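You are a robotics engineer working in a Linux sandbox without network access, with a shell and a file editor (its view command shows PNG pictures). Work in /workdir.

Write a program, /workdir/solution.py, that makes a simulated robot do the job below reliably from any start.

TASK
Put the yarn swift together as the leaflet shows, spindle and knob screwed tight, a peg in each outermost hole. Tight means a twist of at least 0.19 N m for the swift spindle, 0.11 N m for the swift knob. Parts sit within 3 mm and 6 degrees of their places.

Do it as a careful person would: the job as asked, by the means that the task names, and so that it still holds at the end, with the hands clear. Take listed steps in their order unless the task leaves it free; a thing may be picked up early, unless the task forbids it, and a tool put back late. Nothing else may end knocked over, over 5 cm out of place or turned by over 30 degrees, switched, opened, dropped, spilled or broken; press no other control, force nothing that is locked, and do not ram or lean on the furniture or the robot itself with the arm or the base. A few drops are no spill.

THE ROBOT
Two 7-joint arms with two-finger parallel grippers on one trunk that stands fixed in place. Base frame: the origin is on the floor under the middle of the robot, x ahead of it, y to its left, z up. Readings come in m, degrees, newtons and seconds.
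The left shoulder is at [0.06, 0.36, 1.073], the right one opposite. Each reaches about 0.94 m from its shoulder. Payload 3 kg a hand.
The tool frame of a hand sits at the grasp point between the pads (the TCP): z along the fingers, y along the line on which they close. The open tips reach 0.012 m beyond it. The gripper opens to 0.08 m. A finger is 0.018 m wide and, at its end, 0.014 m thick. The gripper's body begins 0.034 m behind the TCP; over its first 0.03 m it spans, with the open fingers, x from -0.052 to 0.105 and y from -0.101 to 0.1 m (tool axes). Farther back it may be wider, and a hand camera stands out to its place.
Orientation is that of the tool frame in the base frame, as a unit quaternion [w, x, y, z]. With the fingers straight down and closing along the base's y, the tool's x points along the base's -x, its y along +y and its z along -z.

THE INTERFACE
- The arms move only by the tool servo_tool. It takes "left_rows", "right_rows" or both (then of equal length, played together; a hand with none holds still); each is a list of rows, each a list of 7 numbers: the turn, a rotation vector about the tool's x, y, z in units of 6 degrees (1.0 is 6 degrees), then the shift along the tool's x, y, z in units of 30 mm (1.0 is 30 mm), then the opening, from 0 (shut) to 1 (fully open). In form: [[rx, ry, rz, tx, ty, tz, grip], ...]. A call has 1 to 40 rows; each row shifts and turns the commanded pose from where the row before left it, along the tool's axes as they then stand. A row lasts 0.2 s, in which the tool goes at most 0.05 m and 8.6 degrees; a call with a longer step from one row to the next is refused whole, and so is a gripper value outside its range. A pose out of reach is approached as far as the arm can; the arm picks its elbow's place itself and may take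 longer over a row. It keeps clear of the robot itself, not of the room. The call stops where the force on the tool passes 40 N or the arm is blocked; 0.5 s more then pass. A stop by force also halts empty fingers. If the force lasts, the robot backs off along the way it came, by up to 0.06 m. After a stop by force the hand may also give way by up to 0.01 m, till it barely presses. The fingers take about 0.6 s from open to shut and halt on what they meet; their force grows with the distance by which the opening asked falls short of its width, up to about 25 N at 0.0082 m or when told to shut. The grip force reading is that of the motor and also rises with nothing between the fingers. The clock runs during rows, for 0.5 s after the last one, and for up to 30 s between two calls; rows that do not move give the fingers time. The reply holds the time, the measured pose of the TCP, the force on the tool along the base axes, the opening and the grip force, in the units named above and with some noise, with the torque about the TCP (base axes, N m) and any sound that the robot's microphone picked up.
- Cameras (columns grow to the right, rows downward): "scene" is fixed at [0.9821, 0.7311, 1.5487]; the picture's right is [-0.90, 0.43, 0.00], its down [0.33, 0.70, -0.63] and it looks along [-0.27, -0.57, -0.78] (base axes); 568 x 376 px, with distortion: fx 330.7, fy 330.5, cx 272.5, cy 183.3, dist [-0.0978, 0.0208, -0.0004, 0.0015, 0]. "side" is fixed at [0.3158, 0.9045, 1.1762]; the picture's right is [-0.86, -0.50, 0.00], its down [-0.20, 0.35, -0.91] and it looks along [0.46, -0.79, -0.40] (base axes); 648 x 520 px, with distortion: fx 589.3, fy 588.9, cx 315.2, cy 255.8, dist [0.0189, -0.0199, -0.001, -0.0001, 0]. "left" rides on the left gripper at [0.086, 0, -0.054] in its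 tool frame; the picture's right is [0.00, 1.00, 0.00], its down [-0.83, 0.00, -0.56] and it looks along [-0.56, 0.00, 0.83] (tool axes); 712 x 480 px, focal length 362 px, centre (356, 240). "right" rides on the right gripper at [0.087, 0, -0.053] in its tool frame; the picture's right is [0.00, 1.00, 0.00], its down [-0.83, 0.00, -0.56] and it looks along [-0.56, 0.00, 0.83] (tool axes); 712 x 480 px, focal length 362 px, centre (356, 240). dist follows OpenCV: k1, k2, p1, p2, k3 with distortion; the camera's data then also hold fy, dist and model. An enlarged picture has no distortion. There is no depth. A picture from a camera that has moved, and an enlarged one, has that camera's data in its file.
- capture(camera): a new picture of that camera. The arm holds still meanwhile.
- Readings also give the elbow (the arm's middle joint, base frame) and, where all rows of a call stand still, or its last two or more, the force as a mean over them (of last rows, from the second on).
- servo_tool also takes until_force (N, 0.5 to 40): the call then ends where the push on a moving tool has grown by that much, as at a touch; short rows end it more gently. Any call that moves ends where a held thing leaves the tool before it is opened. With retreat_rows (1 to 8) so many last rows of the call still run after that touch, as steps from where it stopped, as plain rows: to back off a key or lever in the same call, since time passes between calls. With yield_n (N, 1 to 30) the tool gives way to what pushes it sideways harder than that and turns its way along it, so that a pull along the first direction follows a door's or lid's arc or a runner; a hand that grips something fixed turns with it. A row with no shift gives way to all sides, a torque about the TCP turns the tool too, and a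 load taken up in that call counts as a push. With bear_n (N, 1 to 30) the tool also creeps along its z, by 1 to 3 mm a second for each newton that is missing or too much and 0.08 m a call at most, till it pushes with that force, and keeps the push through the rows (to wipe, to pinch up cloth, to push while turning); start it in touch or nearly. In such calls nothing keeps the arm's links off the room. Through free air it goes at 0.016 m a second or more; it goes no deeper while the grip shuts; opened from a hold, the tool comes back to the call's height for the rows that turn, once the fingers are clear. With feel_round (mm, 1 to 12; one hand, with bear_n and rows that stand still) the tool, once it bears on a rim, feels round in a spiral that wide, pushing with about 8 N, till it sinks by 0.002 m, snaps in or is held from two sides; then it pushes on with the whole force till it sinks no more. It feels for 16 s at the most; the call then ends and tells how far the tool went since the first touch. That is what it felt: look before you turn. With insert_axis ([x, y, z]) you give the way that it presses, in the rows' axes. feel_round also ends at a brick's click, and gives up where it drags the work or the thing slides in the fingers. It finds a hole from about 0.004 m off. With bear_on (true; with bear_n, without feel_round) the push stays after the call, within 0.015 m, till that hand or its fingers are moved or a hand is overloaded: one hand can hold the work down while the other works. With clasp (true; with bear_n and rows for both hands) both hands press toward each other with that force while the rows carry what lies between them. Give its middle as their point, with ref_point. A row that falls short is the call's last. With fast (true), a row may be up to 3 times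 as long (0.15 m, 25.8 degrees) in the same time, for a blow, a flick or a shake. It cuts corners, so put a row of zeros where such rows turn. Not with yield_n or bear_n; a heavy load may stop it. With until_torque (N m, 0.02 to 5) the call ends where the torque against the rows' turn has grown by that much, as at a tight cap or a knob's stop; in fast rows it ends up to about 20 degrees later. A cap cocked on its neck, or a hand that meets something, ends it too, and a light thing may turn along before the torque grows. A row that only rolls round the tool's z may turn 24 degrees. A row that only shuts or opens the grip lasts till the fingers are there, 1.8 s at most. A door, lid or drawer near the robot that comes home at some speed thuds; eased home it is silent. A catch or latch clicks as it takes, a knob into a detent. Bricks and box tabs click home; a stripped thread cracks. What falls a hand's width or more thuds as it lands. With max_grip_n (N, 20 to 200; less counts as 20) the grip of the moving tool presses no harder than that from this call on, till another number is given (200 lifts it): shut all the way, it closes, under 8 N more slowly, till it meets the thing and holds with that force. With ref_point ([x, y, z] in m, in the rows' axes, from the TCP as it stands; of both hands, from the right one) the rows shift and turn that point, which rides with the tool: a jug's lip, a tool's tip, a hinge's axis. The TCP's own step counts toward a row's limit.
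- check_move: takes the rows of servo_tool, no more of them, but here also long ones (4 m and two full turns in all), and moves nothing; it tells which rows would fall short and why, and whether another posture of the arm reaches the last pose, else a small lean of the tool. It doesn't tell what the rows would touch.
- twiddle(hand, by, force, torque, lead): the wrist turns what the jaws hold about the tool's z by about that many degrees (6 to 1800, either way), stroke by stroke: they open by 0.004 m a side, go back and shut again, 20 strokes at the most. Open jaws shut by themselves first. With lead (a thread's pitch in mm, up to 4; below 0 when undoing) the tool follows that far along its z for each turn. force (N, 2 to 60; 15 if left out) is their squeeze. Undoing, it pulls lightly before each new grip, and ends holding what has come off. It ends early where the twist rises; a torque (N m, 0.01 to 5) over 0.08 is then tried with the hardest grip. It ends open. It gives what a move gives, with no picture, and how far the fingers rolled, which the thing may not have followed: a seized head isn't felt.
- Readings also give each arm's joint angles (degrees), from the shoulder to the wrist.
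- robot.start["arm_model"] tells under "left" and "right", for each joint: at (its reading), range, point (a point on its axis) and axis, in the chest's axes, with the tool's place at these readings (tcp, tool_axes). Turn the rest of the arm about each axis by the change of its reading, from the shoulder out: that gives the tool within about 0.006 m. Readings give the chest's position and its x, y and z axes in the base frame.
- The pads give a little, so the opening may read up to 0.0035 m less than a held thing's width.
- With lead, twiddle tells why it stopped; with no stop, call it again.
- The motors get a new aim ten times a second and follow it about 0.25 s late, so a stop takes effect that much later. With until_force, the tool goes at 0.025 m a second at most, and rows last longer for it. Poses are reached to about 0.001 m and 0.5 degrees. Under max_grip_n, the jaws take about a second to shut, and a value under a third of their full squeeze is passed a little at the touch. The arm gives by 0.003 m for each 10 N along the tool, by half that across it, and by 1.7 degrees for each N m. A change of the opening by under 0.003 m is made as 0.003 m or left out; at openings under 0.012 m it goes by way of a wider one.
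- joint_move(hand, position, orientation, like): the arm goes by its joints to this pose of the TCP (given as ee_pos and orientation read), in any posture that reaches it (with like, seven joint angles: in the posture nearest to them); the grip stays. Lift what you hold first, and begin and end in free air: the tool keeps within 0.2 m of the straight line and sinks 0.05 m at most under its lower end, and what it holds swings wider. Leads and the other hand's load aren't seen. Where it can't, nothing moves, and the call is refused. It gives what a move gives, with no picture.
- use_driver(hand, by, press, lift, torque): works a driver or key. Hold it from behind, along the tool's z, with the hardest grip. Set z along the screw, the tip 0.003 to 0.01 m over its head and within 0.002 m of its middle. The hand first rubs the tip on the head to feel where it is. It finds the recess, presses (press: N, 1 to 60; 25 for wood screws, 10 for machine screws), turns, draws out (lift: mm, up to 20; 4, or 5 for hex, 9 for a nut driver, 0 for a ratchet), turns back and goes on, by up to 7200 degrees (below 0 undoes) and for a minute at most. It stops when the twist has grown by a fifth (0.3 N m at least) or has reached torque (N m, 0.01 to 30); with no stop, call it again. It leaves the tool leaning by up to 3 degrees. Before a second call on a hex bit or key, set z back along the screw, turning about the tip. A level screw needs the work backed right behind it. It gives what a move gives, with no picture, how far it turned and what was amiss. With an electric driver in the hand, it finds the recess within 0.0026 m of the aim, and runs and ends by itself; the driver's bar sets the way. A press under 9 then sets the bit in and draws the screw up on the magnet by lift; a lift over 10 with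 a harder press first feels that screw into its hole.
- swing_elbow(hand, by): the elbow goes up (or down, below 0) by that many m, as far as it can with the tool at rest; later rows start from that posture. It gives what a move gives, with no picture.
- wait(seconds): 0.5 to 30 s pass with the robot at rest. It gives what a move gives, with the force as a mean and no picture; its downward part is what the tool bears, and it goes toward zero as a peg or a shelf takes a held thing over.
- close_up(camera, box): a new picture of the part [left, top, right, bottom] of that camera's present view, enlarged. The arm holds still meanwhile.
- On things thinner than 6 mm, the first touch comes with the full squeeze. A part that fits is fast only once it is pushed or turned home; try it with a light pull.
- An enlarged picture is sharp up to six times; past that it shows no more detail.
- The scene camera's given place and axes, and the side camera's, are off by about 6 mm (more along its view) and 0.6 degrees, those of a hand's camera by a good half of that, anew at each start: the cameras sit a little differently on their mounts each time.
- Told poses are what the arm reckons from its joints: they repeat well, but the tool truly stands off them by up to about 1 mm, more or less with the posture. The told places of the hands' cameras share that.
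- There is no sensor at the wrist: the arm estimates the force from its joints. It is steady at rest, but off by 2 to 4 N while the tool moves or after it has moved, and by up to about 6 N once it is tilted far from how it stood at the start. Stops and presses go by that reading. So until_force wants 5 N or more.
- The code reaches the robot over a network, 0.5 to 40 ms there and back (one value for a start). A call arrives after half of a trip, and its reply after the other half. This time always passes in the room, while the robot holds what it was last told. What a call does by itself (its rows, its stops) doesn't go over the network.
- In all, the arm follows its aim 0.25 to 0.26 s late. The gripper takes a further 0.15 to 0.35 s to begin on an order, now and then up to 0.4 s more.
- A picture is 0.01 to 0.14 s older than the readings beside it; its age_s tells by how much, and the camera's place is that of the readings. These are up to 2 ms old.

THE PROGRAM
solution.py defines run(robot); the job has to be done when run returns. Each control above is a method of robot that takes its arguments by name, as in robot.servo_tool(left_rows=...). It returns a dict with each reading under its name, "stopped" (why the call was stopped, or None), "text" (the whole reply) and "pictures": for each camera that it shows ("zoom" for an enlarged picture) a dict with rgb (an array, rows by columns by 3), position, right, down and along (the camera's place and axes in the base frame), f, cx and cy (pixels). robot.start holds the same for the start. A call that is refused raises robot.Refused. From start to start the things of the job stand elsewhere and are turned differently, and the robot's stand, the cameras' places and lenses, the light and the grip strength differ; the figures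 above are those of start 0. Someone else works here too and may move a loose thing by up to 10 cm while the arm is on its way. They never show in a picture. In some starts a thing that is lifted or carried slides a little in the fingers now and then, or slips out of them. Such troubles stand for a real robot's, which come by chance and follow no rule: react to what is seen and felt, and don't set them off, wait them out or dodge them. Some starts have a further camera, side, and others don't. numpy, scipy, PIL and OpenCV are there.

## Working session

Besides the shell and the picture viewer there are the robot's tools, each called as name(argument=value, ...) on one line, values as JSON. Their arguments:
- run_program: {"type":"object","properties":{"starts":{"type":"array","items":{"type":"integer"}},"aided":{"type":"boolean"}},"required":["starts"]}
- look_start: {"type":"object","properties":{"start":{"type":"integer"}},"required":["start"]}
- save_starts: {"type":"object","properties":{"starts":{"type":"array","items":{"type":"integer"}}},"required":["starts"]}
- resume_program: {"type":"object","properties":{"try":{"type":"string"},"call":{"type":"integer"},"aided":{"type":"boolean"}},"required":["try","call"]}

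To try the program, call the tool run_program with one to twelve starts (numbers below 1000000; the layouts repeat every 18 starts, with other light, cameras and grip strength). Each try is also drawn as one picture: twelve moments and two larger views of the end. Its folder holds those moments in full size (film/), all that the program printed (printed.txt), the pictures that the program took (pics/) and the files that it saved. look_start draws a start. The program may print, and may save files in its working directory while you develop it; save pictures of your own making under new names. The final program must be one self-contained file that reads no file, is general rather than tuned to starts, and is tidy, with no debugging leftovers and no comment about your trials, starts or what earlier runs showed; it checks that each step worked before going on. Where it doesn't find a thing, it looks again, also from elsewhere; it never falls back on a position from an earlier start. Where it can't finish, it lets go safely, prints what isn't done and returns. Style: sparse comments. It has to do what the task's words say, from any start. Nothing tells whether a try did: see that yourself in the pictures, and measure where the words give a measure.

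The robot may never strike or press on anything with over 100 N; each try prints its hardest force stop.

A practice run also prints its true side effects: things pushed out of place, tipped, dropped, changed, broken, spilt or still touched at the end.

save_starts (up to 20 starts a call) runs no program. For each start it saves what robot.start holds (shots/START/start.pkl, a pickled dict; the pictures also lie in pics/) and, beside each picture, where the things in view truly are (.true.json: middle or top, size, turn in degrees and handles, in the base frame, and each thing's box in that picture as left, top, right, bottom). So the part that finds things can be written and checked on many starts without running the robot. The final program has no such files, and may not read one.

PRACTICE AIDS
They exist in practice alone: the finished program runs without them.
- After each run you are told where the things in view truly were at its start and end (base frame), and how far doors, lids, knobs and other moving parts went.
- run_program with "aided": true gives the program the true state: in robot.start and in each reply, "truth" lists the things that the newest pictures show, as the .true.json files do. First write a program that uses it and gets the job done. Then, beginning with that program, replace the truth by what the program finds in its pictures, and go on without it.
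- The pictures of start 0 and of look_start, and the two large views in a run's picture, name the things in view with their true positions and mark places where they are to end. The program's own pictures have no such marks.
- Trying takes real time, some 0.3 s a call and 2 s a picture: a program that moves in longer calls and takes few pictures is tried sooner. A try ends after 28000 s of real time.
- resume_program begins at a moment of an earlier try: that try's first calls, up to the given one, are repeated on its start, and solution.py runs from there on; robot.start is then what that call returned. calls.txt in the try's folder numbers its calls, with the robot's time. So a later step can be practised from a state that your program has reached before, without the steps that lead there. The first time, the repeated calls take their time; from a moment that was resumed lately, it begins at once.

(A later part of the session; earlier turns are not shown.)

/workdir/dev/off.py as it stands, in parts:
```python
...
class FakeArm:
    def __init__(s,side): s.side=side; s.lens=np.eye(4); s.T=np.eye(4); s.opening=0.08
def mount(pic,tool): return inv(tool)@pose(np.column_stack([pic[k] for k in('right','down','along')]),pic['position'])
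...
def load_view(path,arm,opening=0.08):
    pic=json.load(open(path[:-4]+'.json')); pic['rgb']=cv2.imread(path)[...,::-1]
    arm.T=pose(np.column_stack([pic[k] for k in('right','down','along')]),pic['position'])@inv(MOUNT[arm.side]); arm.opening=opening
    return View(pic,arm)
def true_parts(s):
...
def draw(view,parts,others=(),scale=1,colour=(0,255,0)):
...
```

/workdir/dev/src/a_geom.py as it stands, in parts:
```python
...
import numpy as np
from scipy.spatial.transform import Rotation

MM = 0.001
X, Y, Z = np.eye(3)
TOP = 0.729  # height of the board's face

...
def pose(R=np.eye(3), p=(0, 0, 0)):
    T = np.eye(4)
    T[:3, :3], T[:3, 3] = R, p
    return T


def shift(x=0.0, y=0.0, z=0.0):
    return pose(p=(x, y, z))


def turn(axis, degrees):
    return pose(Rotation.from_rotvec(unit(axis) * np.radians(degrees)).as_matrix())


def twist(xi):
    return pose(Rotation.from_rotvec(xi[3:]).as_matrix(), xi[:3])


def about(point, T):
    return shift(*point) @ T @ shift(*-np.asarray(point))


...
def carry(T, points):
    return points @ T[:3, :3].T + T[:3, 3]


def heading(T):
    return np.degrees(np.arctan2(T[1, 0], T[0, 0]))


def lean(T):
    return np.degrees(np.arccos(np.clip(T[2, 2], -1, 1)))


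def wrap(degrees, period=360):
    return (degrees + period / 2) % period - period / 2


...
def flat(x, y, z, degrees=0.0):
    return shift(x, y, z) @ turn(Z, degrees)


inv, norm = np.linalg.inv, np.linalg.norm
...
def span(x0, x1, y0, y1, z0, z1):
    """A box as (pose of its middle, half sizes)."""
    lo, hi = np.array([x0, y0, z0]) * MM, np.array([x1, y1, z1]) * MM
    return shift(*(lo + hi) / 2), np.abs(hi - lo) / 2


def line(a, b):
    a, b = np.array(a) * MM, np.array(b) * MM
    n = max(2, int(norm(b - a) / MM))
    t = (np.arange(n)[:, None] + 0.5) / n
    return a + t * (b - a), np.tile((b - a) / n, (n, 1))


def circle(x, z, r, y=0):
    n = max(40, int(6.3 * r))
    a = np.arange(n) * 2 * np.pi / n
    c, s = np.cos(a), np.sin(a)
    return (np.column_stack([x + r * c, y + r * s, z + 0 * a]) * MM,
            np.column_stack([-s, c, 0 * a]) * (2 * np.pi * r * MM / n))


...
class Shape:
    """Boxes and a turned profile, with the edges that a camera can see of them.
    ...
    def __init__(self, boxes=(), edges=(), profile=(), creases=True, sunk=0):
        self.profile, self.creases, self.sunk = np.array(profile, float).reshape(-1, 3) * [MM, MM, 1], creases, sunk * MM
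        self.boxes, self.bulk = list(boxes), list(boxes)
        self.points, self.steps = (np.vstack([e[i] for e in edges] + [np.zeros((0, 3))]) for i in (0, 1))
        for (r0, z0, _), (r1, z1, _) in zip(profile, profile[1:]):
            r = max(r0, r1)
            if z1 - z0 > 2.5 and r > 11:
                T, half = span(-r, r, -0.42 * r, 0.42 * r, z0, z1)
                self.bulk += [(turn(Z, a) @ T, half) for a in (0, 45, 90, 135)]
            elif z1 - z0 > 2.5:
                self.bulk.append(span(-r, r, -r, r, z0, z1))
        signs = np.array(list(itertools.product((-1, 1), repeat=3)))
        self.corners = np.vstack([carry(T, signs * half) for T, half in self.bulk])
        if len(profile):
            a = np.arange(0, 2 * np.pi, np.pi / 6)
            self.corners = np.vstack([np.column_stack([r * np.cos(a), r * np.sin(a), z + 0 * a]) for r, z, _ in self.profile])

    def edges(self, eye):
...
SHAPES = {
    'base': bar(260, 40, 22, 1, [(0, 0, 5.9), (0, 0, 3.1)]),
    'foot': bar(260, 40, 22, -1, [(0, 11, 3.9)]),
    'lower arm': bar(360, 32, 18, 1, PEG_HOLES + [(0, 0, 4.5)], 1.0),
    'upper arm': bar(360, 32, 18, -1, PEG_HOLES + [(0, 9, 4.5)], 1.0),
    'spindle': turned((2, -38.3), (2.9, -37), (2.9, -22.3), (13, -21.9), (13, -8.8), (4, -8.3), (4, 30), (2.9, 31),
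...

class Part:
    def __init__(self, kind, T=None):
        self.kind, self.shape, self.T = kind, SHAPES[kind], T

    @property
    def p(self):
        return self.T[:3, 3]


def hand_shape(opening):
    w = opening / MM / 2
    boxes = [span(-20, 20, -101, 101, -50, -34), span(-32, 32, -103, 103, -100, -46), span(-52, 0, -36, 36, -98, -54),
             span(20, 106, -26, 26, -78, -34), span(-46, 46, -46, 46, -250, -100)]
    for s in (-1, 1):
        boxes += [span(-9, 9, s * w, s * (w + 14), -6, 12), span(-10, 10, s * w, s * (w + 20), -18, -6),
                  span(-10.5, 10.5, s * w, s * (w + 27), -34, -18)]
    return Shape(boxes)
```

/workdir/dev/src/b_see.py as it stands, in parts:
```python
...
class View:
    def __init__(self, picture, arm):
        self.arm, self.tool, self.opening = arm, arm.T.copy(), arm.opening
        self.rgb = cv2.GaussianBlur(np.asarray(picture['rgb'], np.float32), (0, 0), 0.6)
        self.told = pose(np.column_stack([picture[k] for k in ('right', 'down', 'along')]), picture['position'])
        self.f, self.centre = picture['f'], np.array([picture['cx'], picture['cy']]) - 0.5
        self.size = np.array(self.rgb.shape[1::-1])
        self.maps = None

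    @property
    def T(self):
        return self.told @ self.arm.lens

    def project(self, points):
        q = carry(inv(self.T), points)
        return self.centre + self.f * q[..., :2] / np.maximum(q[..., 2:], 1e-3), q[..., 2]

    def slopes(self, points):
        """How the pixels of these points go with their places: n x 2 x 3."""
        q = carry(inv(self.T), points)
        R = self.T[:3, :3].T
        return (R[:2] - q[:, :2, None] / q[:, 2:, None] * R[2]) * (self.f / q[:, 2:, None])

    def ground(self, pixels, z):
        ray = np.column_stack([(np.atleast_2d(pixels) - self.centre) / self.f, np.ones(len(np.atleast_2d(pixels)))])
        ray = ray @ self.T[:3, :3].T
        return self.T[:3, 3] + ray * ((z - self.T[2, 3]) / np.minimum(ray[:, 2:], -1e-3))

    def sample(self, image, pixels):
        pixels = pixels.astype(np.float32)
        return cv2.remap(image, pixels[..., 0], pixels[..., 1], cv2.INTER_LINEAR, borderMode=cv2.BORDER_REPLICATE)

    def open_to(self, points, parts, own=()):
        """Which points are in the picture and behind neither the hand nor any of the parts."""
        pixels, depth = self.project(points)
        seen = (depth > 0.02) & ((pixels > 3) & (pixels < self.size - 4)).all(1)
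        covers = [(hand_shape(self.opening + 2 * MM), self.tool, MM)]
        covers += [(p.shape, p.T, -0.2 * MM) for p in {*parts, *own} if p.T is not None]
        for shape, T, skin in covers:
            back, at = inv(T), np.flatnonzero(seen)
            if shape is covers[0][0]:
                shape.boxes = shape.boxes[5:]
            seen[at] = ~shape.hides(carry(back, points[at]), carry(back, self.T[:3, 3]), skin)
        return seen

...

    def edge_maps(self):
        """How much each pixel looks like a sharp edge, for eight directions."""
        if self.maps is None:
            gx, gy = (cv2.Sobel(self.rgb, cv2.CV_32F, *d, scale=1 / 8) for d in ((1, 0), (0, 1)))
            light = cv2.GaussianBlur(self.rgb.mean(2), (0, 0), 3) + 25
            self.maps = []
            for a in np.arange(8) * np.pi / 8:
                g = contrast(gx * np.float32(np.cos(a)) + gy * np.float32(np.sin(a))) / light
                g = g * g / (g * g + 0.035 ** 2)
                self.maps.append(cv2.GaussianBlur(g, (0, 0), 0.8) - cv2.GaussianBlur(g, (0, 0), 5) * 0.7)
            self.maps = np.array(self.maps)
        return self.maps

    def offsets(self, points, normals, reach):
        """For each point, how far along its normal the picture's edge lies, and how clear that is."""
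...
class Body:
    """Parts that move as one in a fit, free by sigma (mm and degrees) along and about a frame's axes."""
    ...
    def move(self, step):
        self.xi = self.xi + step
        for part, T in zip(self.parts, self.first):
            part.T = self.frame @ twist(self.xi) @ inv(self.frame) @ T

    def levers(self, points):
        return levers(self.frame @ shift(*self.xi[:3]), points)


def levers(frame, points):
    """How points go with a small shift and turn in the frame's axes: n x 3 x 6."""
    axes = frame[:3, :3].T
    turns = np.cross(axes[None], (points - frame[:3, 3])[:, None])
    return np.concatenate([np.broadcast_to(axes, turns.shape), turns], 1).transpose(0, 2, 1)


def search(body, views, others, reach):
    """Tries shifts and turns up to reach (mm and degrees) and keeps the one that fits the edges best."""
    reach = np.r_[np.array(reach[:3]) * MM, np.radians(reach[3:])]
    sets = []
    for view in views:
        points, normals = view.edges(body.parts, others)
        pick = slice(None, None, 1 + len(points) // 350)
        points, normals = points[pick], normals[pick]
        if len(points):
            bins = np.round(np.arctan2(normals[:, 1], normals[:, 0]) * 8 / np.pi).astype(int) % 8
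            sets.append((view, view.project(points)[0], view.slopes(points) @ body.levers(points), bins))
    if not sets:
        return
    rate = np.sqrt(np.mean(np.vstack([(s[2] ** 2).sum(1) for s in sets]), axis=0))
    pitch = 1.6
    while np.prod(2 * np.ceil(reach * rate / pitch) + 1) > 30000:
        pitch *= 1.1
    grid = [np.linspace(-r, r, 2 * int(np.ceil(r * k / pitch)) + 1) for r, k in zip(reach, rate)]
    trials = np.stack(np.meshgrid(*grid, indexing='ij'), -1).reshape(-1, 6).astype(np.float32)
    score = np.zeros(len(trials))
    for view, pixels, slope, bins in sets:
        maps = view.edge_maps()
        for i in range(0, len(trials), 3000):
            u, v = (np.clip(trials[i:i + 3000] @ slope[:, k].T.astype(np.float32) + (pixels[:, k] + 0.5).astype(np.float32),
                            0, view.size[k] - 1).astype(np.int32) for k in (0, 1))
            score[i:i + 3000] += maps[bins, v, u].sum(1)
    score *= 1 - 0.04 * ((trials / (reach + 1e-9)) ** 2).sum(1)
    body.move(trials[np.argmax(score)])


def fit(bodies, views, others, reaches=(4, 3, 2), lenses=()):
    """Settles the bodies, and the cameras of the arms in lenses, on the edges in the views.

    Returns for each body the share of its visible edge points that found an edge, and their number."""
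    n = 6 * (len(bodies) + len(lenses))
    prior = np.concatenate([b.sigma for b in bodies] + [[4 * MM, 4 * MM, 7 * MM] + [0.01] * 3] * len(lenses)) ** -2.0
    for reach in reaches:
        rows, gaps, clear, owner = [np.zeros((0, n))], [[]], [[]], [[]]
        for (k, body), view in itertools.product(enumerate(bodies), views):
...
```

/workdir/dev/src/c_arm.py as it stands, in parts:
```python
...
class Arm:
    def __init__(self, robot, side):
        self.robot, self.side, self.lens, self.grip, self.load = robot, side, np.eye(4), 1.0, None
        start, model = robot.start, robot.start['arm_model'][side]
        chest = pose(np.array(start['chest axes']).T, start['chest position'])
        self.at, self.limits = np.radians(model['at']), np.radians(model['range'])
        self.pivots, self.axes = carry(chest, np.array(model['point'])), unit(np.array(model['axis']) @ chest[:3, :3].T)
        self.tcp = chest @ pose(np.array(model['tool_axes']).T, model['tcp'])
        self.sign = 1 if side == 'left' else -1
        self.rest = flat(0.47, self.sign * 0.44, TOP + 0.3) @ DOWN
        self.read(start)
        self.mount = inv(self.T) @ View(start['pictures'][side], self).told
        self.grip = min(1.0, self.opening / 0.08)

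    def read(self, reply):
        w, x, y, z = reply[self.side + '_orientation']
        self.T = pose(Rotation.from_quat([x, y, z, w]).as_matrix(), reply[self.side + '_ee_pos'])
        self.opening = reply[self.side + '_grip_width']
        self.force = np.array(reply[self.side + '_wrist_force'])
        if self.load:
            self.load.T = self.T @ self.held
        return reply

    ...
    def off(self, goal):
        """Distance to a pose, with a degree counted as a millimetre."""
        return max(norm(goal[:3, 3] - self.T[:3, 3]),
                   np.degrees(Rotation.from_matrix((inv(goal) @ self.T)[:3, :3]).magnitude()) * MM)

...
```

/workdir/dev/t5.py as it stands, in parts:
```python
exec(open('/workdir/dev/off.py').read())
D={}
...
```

View /workdir/view/s.png

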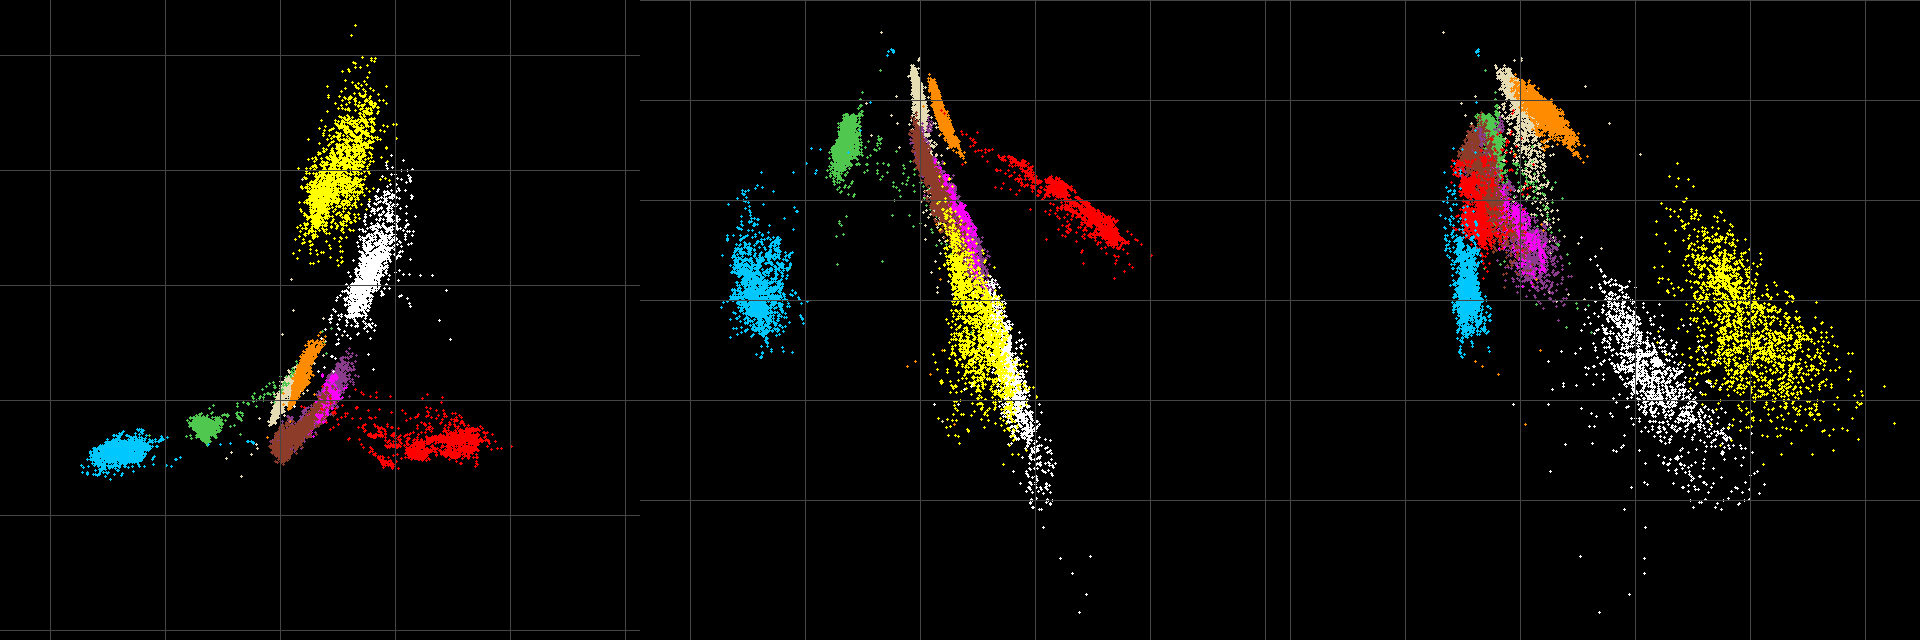

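```bash
cd /workdir; python3 - <<'E'
s=open('dev/src/b_see.py').read()
s=s.replace("""        self.maps = None

    @property
    def T(self):
        return self.told @ self.arm.lens
""","""        self.told = arm.origin @ self.told
        self.fix, self.maps, self.tints = np.eye(4), None, None

    @property
    def T(self):
        return self.fix @ self.told @ self.arm.lens
""")
s=s.replace("""        covers = [(hand_shape(self.opening + 2 * MM), self.tool, MM)]
""","""        covers = [(Shape(fingers(self.opening + MM)), self.tool, MM)]
""").replace("""            if shape is covers[0][0]:
                shape.boxes = shape.boxes[5:]
""","")
s=s.replace("""    def edge_maps(self):""","""    def free_of(self, parts):
        \"\"\"A mask of the pixels that neither the fingers nor the parts cover.\"\"\"
        mask = np.ones(self.size[::-1], np.uint8)
        for T, half in placed(fingers(self.opening), self.tool) + bulk(parts):
            pixels, depth = self.project(carry(T, SIGNS * (half + 2 * MM)))
            if depth.min() > 0.01:
                cv2.fillConvexPoly(mask, cv2.convexHull(pixels.astype(np.int32)), 0)
        return mask

    def tint(self, name):
        \"\"\"Which pixels have this colour, judged against the colour of the board.\"\"\"
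        if self.tints is None:
            log = np.log((cv2.GaussianBlur(self.rgb, (0, 0), 0.8) + 6) / (self.arm.white + 6))
            light, warm, yellow = log.mean(2), log[..., 0] - log[..., 1], log[..., 1] - log[..., 2]
            red, brass = (warm - 0.6 * yellow > 0.42) & (warm > 0.33), (yellow - warm > 0.42) & (warm > -0.1)
            walnut = ((warm - 0.75 * yellow > 0.075) & (light < -0.17) | (light < -1) & (warm > 0)) & ~red & ~brass
            beech = (warm + 0.12 * light > 0.045) & (light > -0.8) & ~walnut & ~red & ~brass
            self.tints = {'red': red, 'brass': brass, 'walnut': walnut, 'beech': beech, 'teal': warm < -0.5}
        return self.tints[name].astype(np.float32)

    def edge_maps(self):""")
s=s.replace("""    if not sets:
        return
""","""    if not sets:
        return 0.0
""").replace("""    body.move(trials[np.argmax(score)])
""","""    body.move(trials[np.argmax(score)])
    return score.max() / (10 + sum(len(s[1]) for s in sets))
""")
i=s.index('def fit(')
s=s[:i]+'''def fit(body, views, others, reaches=(4, 3, 2)):
    """Settles the body on the edges in the views. Returns its edge points and how well each found an edge."""
    prior = body.sigma ** -2.0
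    for reach in reaches:
        found = []
        for view in views:
            points, normals = view.edges(body.parts, others)
            if len(points):
                slope = (normals[:, None] @ view.slopes(points) @ body.levers(points))[:, 0]
                found.append((points, slope, *view.offsets(points, normals, reach)))
        if not found:
            return np.zeros((0, 3)), np.zeros(0)
        points, J, gaps, clear = (np.concatenate(column) for column in zip(*found))
        step = np.zeros(6)
        for scale in np.geomspace(reach, reach / 3.5, 6):
            weight = clear / (1 + ((gaps - J @ step) / scale) ** 2) ** 2 / 4
            step = np.linalg.solve((J.T * weight) @ J + np.diag(prior), J.T @ (weight * gaps) - prior * body.xi)
        body.move(step)
    return points, clear * (np.abs(gaps - J @ step) < 1.3)


def share(hits, fewest=12):
    return hits.sum() / max(len(hits), fewest)


def colour_share(part, views, others):
    name, core = COLOURS[part.kind]
    points, hits = carry(part.T, core), [np.zeros(0)]
    for view in views:
        seen = points[view.open_to(points, [p for p in others if p is not part])]
        if len(seen):
            hits.append(view.sample(view.tint(name), view.project(seen)[0][None])[0])
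    return share(np.concatenate(hits), 2)
'''
open('dev/src/b_see.py','w').write(s)

s=open('dev/src/a_geom.py').read()
s=s[:s.index('def hand_shape')]+'''def fingers(opening):
    w, boxes = opening / MM / 2, []
    for s in (-1, 1):
        boxes += [span(-9, 9, s * w, s * (w + 14), -6, 12), span(-10, 10, s * w, s * (w + 20), -18, -6),
                  span(-10.5, 10.5, s * w, s * (w + 27), -34, -18)]
    return boxes


PALM = [span(-23, 23, -103, 103, -50, -32), span(-34, 34, -105, 105, -100, -44), span(-54, 0, -38, 38, -98, -52),
        span(20, 108, -28, 28, -78, -32), span(-48, 48, -48, 48, -250, -100)]


def placed(boxes, T):
    return [(T @ B, half) for B, half in boxes]


def bulk(parts):
    return [box for part in parts if part.T is not None for box in placed(part.shape.bulk, part.T)]
'''
s=s.replace("""        signs = np.array(list(itertools.product((-1, 1), repeat=3)))
        self.corners = np.vstack([carry(T, signs * half)""","""        self.corners = np.vstack([carry(T, SIGNS * half)""")
s=s.replace("""TOP = 0.729""","""SIGNS = np.array(list(itertools.product((-1, 1), repeat=3)))
TOP = 0.729""")
s=s.replace("""class Part:""","""def along_bar(length, y, z):
    return np.array([(s * x, k * y, z) for s in (-1, 1) for k in (-1, 1) for x in range(30, length // 2, 10)]) * MM


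COLOURS = {  # each kind's colour, and points that show it
    'base': ('walnut', along_bar(260, 10, 8)), 'foot': ('walnut', along_bar(260, 10, 8)),
    'lower arm': ('beech', along_bar(360, 10, 8)), 'upper arm': ('beech', along_bar(360, 10, 8)),
    'ring': ('walnut', circle(0, 5, 11)[0][::4]), 'knob': ('red', circle(0, 4, 7)[0][::4]),
    'spindle': ('brass', circle(0, -15.3, 9)[0][::4]), 'peg': ('teal', line((0, 0, -28), (0, 0, 42))[0][::4]),
}
BARS = ('base', 'foot', 'lower arm', 'upper arm')
TWINS = {'base': 'foot', 'foot': 'base', 'lower arm': 'upper arm', 'upper arm': 'lower arm'}
COLLAR = np.array([0, 0, -15.3]) * MM


class Part:""")
open('dev/src/a_geom.py','w').write(s)

s=open('dev/src/c_arm.py').read()
s=s.replace("""        self.robot, self.side, self.lens, self.grip, self.load = robot, side, np.eye(4), 1.0, None
""","""        self.robot, self.side, self.load, self.held = robot, side, None, None
        self.lens, self.origin, self.white = np.eye(4), np.eye(4), np.ones(3)
""").replace("self.T = pose(Rotation.from_quat([x, y, z, w])","self.T = self.origin @ pose(Rotation.from_quat([x, y, z, w])")
open('dev/src/c_arm.py','w').write(s)
s=open('dev/off.py').read()
s=s.replace("s.lens=np.eye(4);","s.lens=np.eye(4); s.origin=np.eye(4); s.white=np.ones(3);")
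open('dev/off.py','w').write(s)
E
cat > dev/src/b_see2.py <<'E'


# ---------------------------------------------------------------- finding things

def top_map(views, image_of, middle, z, half, cell):
    """The mean of the views' images as seen from above on the plane z (rows go along y)."""
    ticks = np.arange(-half, half, cell)
    points = np.stack(np.broadcast_arrays(middle[0] + ticks, middle[1] + ticks[:, None], z), -1)
    total = weight = 0
    for view in views:
        image, mask = image_of(view)
        pixels, depth = view.project(points)
        valid = view.sample(mask, pixels) * (depth > 0) * ((pixels > 0) & (pixels < view.size - 1)).all(-1)
        total, weight = total + valid * view.sample(image, pixels), weight + valid
    return (total / np.maximum(weight, 1)).astype(np.float32)


def rectangles(image, middle, cell, size, rim, headings, count):
    """The places and headings where a rectangle stands out most from its rim."""
    n, inner = len(image), [2 * int(s / cell / 2) + 1 for s in size]
    outer, peaks = [k + 2 * round(rim / cell) for k in inner], []
    for angle in headings:
        M = cv2.getRotationMatrix2D((n / 2, n / 2), float(angle), 1)
        turned_ = cv2.warpAffine(image, M, (n, n))
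        inside, whole = (cv2.boxFilter(turned_, -1, tuple(k), normalize=False, borderType=cv2.BORDER_CONSTANT)
                         for k in (inner, outer))
        score = inside / np.prod(inner) - 0.7 * (whole - inside) / (np.prod(outer) - np.prod(inner))
        for _ in range(count):
            _, best, _, (u, v) = cv2.minMaxLoc(score)
            peaks.append((best, middle[:2] + (cv2.invertAffineTransform(M) @ [u, v, 1] - n / 2) * cell, angle))
            cv2.rectangle(score, (u - inner[0] // 2, v - inner[1] // 2), (u + inner[0] // 2, v + inner[1] // 2), -9, -1)
    kept = []
    for best, p, angle in sorted(peaks, key=lambda peak: -peak[0]):
        apart = [np.abs(carry(inv(flat(*q, 0, a)), np.r_[p, 0]))[:2] > np.array(size) * 0.7 for _, q, a in kept]
        if all(d.any() or abs(wrap(angle - k[2], 180)) > 30 for d, k in zip(apart, kept)) and len(kept) < count:
            kept.append((best, p, angle))
    return kept


def find_board(views):
    def warmth(view):
        log = np.log(view.rgb + 6)
        bright = view.rgb[..., 1] > 0.6 * np.percentile(view.rgb[..., 1], 85)
        warm = log[..., 0] - log[..., 1]
        return np.clip(warm - np.percentile(warm[bright], 75) + 0.15, -0.12, 0.12) * bright, view.free_of([])
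    middle = np.array([0.75, 0.1])
    image = top_map(views, warmth, middle, TOP, 0.7, 4 * MM)
    _, p, angle = rectangles(image, middle, 4 * MM, (0.39, 0.74), 0.02, np.arange(-20, 20.1, 1), 1)[0]
    return flat(*p, TOP, angle)


def anchor(view, parts, others):
    """Corrects the view's camera so that the parts, taken as one, fit its picture."""
    body = Body(parts, (8, 8, 8, 0.5, 0.5, 1), shift(*view.ground(view.centre, TOP)[0]))
    search(body, [view], others, (14, 14, 12, 0, 0, 0))
    score = share(fit(body, [view], others, (8, 6, 4, 3, 2))[1])
    view.fix = body.frame @ inv(twist(body.xi)) @ inv(body.frame) @ view.fix
    body.move(-body.xi)
    return score


def hand_eye(views):
    """From anchored views of one arm: its camera's error on the mount, and the shift from its frame to theirs."""
    def misses(x):
        gaps = [inv(shift(*x[6:9]) @ about(views[0].told[:3, 3], turn(Z, x[9])) @ v.told @ twist(x[:6])) @ v.T for v in views]
        return np.concatenate([np.r_[g[:3, 3] / (0.5 * MM), Rotation.from_matrix(g[:3, :3]).as_rotvec(degrees=True) / 0.1]
                               for g in gaps] + [x / [4 * MM, 4 * MM, 7 * MM, 0.01, 0.01, 0.01, 0.02, 0.02, MM, 1]])
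    x = least_squares(misses, np.zeros(10), x_scale=1e-3, loss='soft_l1', f_scale=2).x
    return twist(x[:6]), shift(*x[6:9]) @ about(views[0].told[:3, 3], turn(Z, x[9]))


def pivot(part):
    """A frame at the part's thick place: upright, with x along it if it lies."""
    axis = part.T[:3, 0 if part.kind in BARS else 2]
    return flat(*carry(part.T, COLLAR * (part.kind == 'spindle')), np.degrees(np.arctan2(axis[1], axis[0])))


def rest_height(kind, R):
    return TOP - (SHAPES[kind].corners @ R[2, :3]).min()


def locate(part, views, others, reach=6):
    """Refits a loose part within reach (mm) of where it is thought to be, and returns how well it fits."""
    facets = 15 * (part.kind in ('knob', 'spindle'))
    if part.kind in BARS:
        search(Body([part], (9,) * 6, pivot(part)), views, others, (reach, reach, 0, 0, 0, reach / 2))
        score = share(fit(Body([part], (3, 3, 0.7, 0.1, 0.1, 2), pivot(part)), views, others)[1], 40)
        return score * min(1, colour_share(part, views, others) / 0.4)
    lying = 45 < lean(part.T) < 135
    search(Body([part], (9,) * 6, pivot(part)), views, others, (reach, reach, 0, 0, reach * lying, 1.5 * reach * lying))
    if facets:
        search(Body([part], (9,) * 6, part.T), views, others, (0, 0, 0, 0, 0, facets))
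    steady = 2 if part.kind == 'peg' else 8
    score = share(fit(Body([part], (3, 3, 2, 9, 9, 9) if lying else (3, 3, 2, steady, steady, facets), pivot(part)), views, others)[1])
    if lean(part.T) < 7 and part.kind in ('ring', 'knob'):
        part.T = flat(*part.p, heading(part.T))
        score = share(fit(Body([part], (2, 2, 1, 0.1, 0.1, facets)), views, others)[1])
    return score * min(1, colour_share(part, views, others) / 0.5)


def find_bar(kind, views, others, middle):
    name, size = COLOURS[kind][0], np.ptp(SHAPES[kind].corners, axis=0)
    image = top_map(views, lambda v: (v.tint(name), v.free_of(others)), middle, TOP + size[2], 0.6, 3 * MM)
    best = 0.0, None
    for strength, p, angle in rectangles(image, middle, 3 * MM, size[:2], 0.012, np.arange(0, 180, 2), 4):
        if strength < 0.2:
            break
        trials = [Part(k, flat(*p, TOP + size[2] / 2, angle)) for k in (kind, TWINS[kind])]
        search(Body(trials[:1], (9,) * 6, pivot(trials[0])), views, others, (35, 10, 0, 0, 0, 2))
        score, detail = locate(trials[0], views, others, 4), []
        trials[1].T = trials[0].T
        for trial in trials:
            points, hits = fit(Body([trial], (0.1,) * 6), views, others, (2,))
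            detail.append(share(hits[norm(points - trial.p, axis=1) < 0.8 * size[1]], 30))
        if detail[0] > detail[1] and score > best[0]:
            best = score, trials[0].T
    return best


def stances(kind):
    """The ways in which a small part may rest, as rotations."""
    def around(tilts, step):
        return [turn(Z, a) @ turn(Y, tilt) for tilt in tilts for a in range(0, 360, step)]
    return {'spindle': around([102], 15), 'peg': around([87], 15),
            'ring': [np.eye(4)] + around([28], 45) + around([90], 20)[:9],
            'knob': [np.eye(4), turn(X, 180)] + around([28], 45) + around([90], 30)}[kind]


def find_small(kind, views, others, board, sockets=()):
    """The best pose for a small part: at a patch of its colour, or standing in one of the sockets."""
    name, core = COLOURS[kind]
    guesses, spots = list(sockets), []
    for view in views:
        mask = cv2.morphologyEx(view.tint(name).astype(np.uint8) * view.free_of(others), cv2.MORPH_OPEN, np.ones((3, 3)))
        _, _, stats, middles = cv2.connectedComponentsWithStats(cv2.morphologyEx(mask, cv2.MORPH_CLOSE, np.ones((5, 5))))
        for area, pixel in zip(stats[1:, 4], middles[1:]):
            spot = view.ground(pixel, TOP + 0.013)[0]
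            size = area * (view.project(spot)[1] / view.f / MM) ** 2
            if (60 if kind == 'spindle' else 300) < size < 3000 and (np.abs(carry(inv(board.T), spot)[:2]) < (0.32, 0.55)).all():
                spots.append((size, spot))
    spots = [spot for _, spot in sorted(spots, key=lambda s: -s[0])]
    for i, spot in enumerate(spots[:8]):
        if all(norm(spot - other) > 0.008 for other in spots[:i]):
            trials = [Part(kind, flat(*(spot - carry(R, core.mean(0)))[:2], rest_height(kind, R) - 0.003 * (0 < lean(R) < 45)) @ R)
                      for R in stances(kind)]
            scores = [search(Body([t], (9,) * 6), views, others, (8, 8, 0, 0, 0, 0)) for t in trials]
            guesses += [trials[k].T for k in {0, *np.argsort(scores)[-3:]}]
    best = 0.0, None
    for T in guesses:
        trial = Part(kind, T)
        score = locate(trial, views, others, 4)
        score += 0.06 * (lean(trial.T) < 1 and score > 0.5)
        best = max(best, (score, trial.T), key=lambda b: b[0])
    return best
E
sed -i 's/^from scipy.spatial.transform import Rotation/from scipy.optimize import least_squares\nfrom scipy.spatial.transform import Rotation/' dev/src/a_geom.py
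cat > dev/t6.py <<'E'
exec(open('/workdir/dev/off.py').read())
import time
for s in map(int,sys.argv[1:]):
    t0=time.time()
    true=true_parts(s); tb=[p for p in true if p.kind=='board'][0]
    V=[load_view(f'shots/{s}/pics/000_{side}.png',FakeArm(side)) for side in('left','right')]
    board=Part('board',find_board(V)); o=f'{s} board {(board.p-tb.p)[:2]*1000} {heading(board.T):.0f}'
    rack=Part('rack',board.T@shift(y=-0.33))
    for v in V:
        o+=' %.2f'%anchor(v,[board,rack],[])
        P=carry(board.T,np.random.uniform(-1,1,(900,3))*[0.19,0.36,0]); P=P[v.open_to(P,[])]
        v.arm.white=np.median(v.sample(v.rgb,v.project(P)[0][None])[0],0)
    found=[rack]; W=tb.T@inv(board.T)
    for k in BARS+('peg',)*4+('knob','spindle','ring'):
        socks=[rack.T@shift(x,0,0.045 if k=='peg' else 0.0383) for x in np.arange(-0.12,0.13,0.06)] if k in('peg','spindle') else []
        socks=[T for T in socks if all(norm(T[:3,3]-p.p)>0.02 for p in found)]
        sc,T=find_bar(k,V,found,board.p) if k in BARS else find_small(k,V,found,board,socks)
        if T is None: o+=f' | {k} NONE'; continue
        p=Part(k,T); found.append(p)
        tp=min([q for q in true if q.kind==k],key=lambda q:norm(q.p-carry(W,p.p)))
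        e=norm(tp.p-carry(W,p.p))*1000; dl=lean(T)-tp.true['tilt']
        o+=f' | {k[:5]} {sc:.2f} {e:.0f}'+(f' L{dl:.0f}' if abs(dl)>3 else '')+('!!!' if e>5 else '')
    print(o,'%.0fs'%(time.time()-t0),flush=True)
    cv2.imwrite(f'view/d{s}.png',np.hstack([draw(v,found+[board],scale=1.3) for v in V]))
E
export OMP_NUM_THREADS=1; (python3 dev/t6.py 0 1 2 3 4 5 6 7 8 > /tmp/a.txt 2>&1 &  python3 dev/t6.py 9 10 11 12 13 14 15 16 17 > /tmp/b.txt 2>&1; wait); cat /tmp/a.txt /tmp/b.txt
```

```text
0 board [-1. -4.] 0 0.97 0.80 | base 0.24 739!!! | foot 0.96 0 | lower 0.91 1 | upper 0.90 1 | peg 1.04 2 | peg 1.04 2 | peg 1.02 1 | peg 0.93 1 | knob 1.01 1 | spind 0.80 1 | ring 1.01 1 8s
1 board [-5.  8.] 0 0.68 0.91 | base NONE | foot 0.63 45!!! | lower 0.29 77!!! | upper 0.52 129!!! | peg 1.02 1 | peg 1.02 1 | peg 1.02 1 | peg 1.01 1 | knob 0.98 1 | spind 0.77 1 | ring 1.01 1 7s
2 board [-1.  0.] 0 0.83 0.92 | base 0.96 1 | foot 0.95 0 | lower 0.92 1 | upper 0.92 1 | peg 1.02 1 | peg 0.99 1 | peg 1.01 1 | peg 1.03 0 | knob 0.90 1 | spind 0.81 1 | ring 1.03 0 8s
3 board [-5. -4.] 0 0.73 0.74 | base 0.54 9!!! | foot 0.92 1 | lower 0.92 1 | upper 0.55 89!!! | peg 1.03 2 | peg 1.02 1 | peg 0.97 1 | peg 1.03 1 | knob 0.96 1 | spind 0.85 1 | ring 1.04 0 9s
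4 board [-5. -4.] 0 0.64 0.69 | base 0.52 10!!! | foot 0.95 0 | lower 0.39 63!!! | upper 0.89 1 | peg 1.05 1 | peg 1.05 1 | peg 1.04 1 | peg 1.04 1 | knob 0.96 1 | spind 0.77 0 | ring 1.03 0 9s
5 board [-5. -4.] 0 0.70 0.67 | base 0.57 741!!! | foot 0.95 0 | lower 0.88 0 | upper 0.65 35!!! | peg 1.05 1 | peg 1.05 1 | peg 1.04 1 | peg 1.02 1 | knob 0.86 0 | spind 0.74 1 | ring 1.03 1 8s
6 board [ 3. -4.] 0 0.69 0.88 | base 0.95 1 | foot 0.95 0 | lower 0.94 1 | upper 0.94 1 | peg 1.04 2 | peg 1.01 1 | peg 1.03 1 | peg 0.82 2 | knob 0.87 1 | spind 0.79 0 | ring 0.95 5!!! 7s
7 board [-1. -4.] 0 0.76 0.77 | base 0.71 635!!! | foot 0.97 1 | lower 0.95 1 | upper 0.61 70!!! | peg 1.05 1 | peg 1.05 1 | peg 1.04 1 | peg 1.04 1 | knob 0.97 1 | spind 0.83 1 | ring 0.98 6 L-4!!! 9s
8 board [-1. -4.] 0 0.80 0.90 | base 0.32 595!!! | foot 0.97 0 | lower 0.88 1 | upper arm NONE | peg 1.02 1 | peg 1.01 1 | peg 1.03 1 | peg 0.79 1 | knob 0.97 1 | spind 0.81 0 | ring 1.04 0 7s
9 board [-1.  0.] 0 0.91 0.76 | base 0.96 1 | foot 0.96 0 | lower 0.88 1 | upper 0.87 1 | peg 1.04 1 | peg 1.02 0 | peg 1.05 0 | peg 1.04 1 | knob 0.94 0 | spind 0.90 1 | ring 0.94 1 7s
10 board [-14.116  -4.149] 1 0.75 0.75 | base 0.56 739!!! | foot 0.94 1 | lower 0.90 1 | upper 0.52 126!!! | peg 1.05 1 | peg 1.05 1 | peg 1.04 1 | peg 0.95 1 | knob 0.96 2 | spind 0.82 1 | ring 1.04 2 11s
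11 board [-10.186  -0.08 ] 1 0.78 0.75 | base 0.53 18!!! | foot 0.91 1 | lower 0.91 1 | upper 0.57 18!!! | peg 1.04 1 | peg 1.02 1 | peg 0.98 1 | peg 0.95 1 | knob 0.97 1 | spind 0.84 1 | ring 1.04 1 9s
12 board [-5. -4.] 0 0.93 0.72 | base 0.94 1 | foot 0.56 18!!! | lower 0.87 0 | upper 0.65 35!!! | peg 1.02 1 | peg 0.99 0 | peg 0.92 0 | peg 1.04 1 | knob 0.91 1 | spind 0.72 2 | ring 1.01 1 7s
13 board [-1. -4.] 0 0.74 0.82 | base 0.54 17!!! | foot 0.96 1 | lower 0.91 1 | upper 0.59 70!!! | peg 1.04 1 | peg 1.03 1 | peg 1.04 1 | peg 1.04 1 | knob 0.97 1 | spind 0.82 1 | ring 1.04 1 9s
14 board [-1.  0.] 0 0.69 0.77 | base 0.58 664!!! | foot 0.94 0 | lower 0.85 0 | upper 0.89 0 | peg 1.05 1 | peg 1.05 2 | peg 1.05 1 | peg 1.03 1 | knob 0.98 1 | spind 0.83 1 | ring 1.00 0 8s
15 board [-9. -2.] 0 0.73 0.74 | base 0.68 731!!! | foot 0.92 0 | lower 0.88 1 | upper 0.49 127!!! | peg 1.03 0 | peg 1.03 1 | peg 1.02 0 | peg 0.84 0 | knob 0.96 1 | spind 0.65 1 | ring 1.01 1 10s
Traceback (most recent call last):
  File "/workdir/dev/t6.py", line 12, in <module>
    v.arm.white=np.median(v.sample(v.rgb,v.project(P)[0][None])[0],0)
                          ~~~~~~~~^^^^^^^^^^^^^^^^^^^^^^^^^^^^^
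  File "/workdir/dev/src/b_see.py", line 36, in sample
    return cv2.remap(image, pixels[..., 0], pixels[..., 1], cv2.INTER_LINEAR, borderMode=cv2.BORDER_REPLICATE)
           ~~~~~~~~~^^^^^^^^^^^^^^^^^^^^^^^^^^^^^^^^^^^^^^^^^^^^^^^^^^^^^^^^^^^^^^^^^^^^^^^^^^^^^^^^^^^^^^^^^^
cv2.error: OpenCV(4.12.0) /io/opencv/modules/imgproc/src/imgwarp.cpp:1703: error: (-215:Assertion failed) !_map1.empty() in function 'remap'
```

```bash
cd /workdir; cat > dev/t7.py <<'E'
exec(open('/workdir/dev/off.py').read())
rows=[]
for s in map(int,sys.argv[1:]):
    true=true_parts(s); tb=[p for p in true if p.kind=='board'][0]
    V=[load_view(f'shots/{s}/pics/000_{side}.png',FakeArm(side)) for side in('left','right')]
    board=Part('board',find_board(V)); rack=Part('rack',board.T@shift(y=-0.33))
    v=V[0]; anchor(v,[board,rack],[]); print(v.fix[:3,3],Rotation.from_matrix(v.fix[:3,:3]).as_rotvec(degrees=True))
    P=carry(board.T,np.random.uniform(-1,1,(900,3))*[0.19,0.36,0]); P=P[v.open_to(P,[])]
    v.arm.white=np.median(v.sample(v.rgb,v.project(P)[0][None])[0],0)
    m=np.dstack([v.tint('walnut'),v.tint('beech'),v.tint('brass')])*255
    rows.append(np.hstack([draw(v,[board,rack]),m.astype(np.uint8)]))
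cv2.imwrite('view/s.png',np.vstack(rows))
E
python3 dev/t7.py 0 3 10
```

```text
[-0.001 -0.001 -0.005] [ 0.171 -0.028 -0.093]
[ 0.     0.002 -0.005] [ 0.007 -0.335 -0.232]
[-0.004 -0.015  0.006] [-0.246 -0.286  1.101]
```

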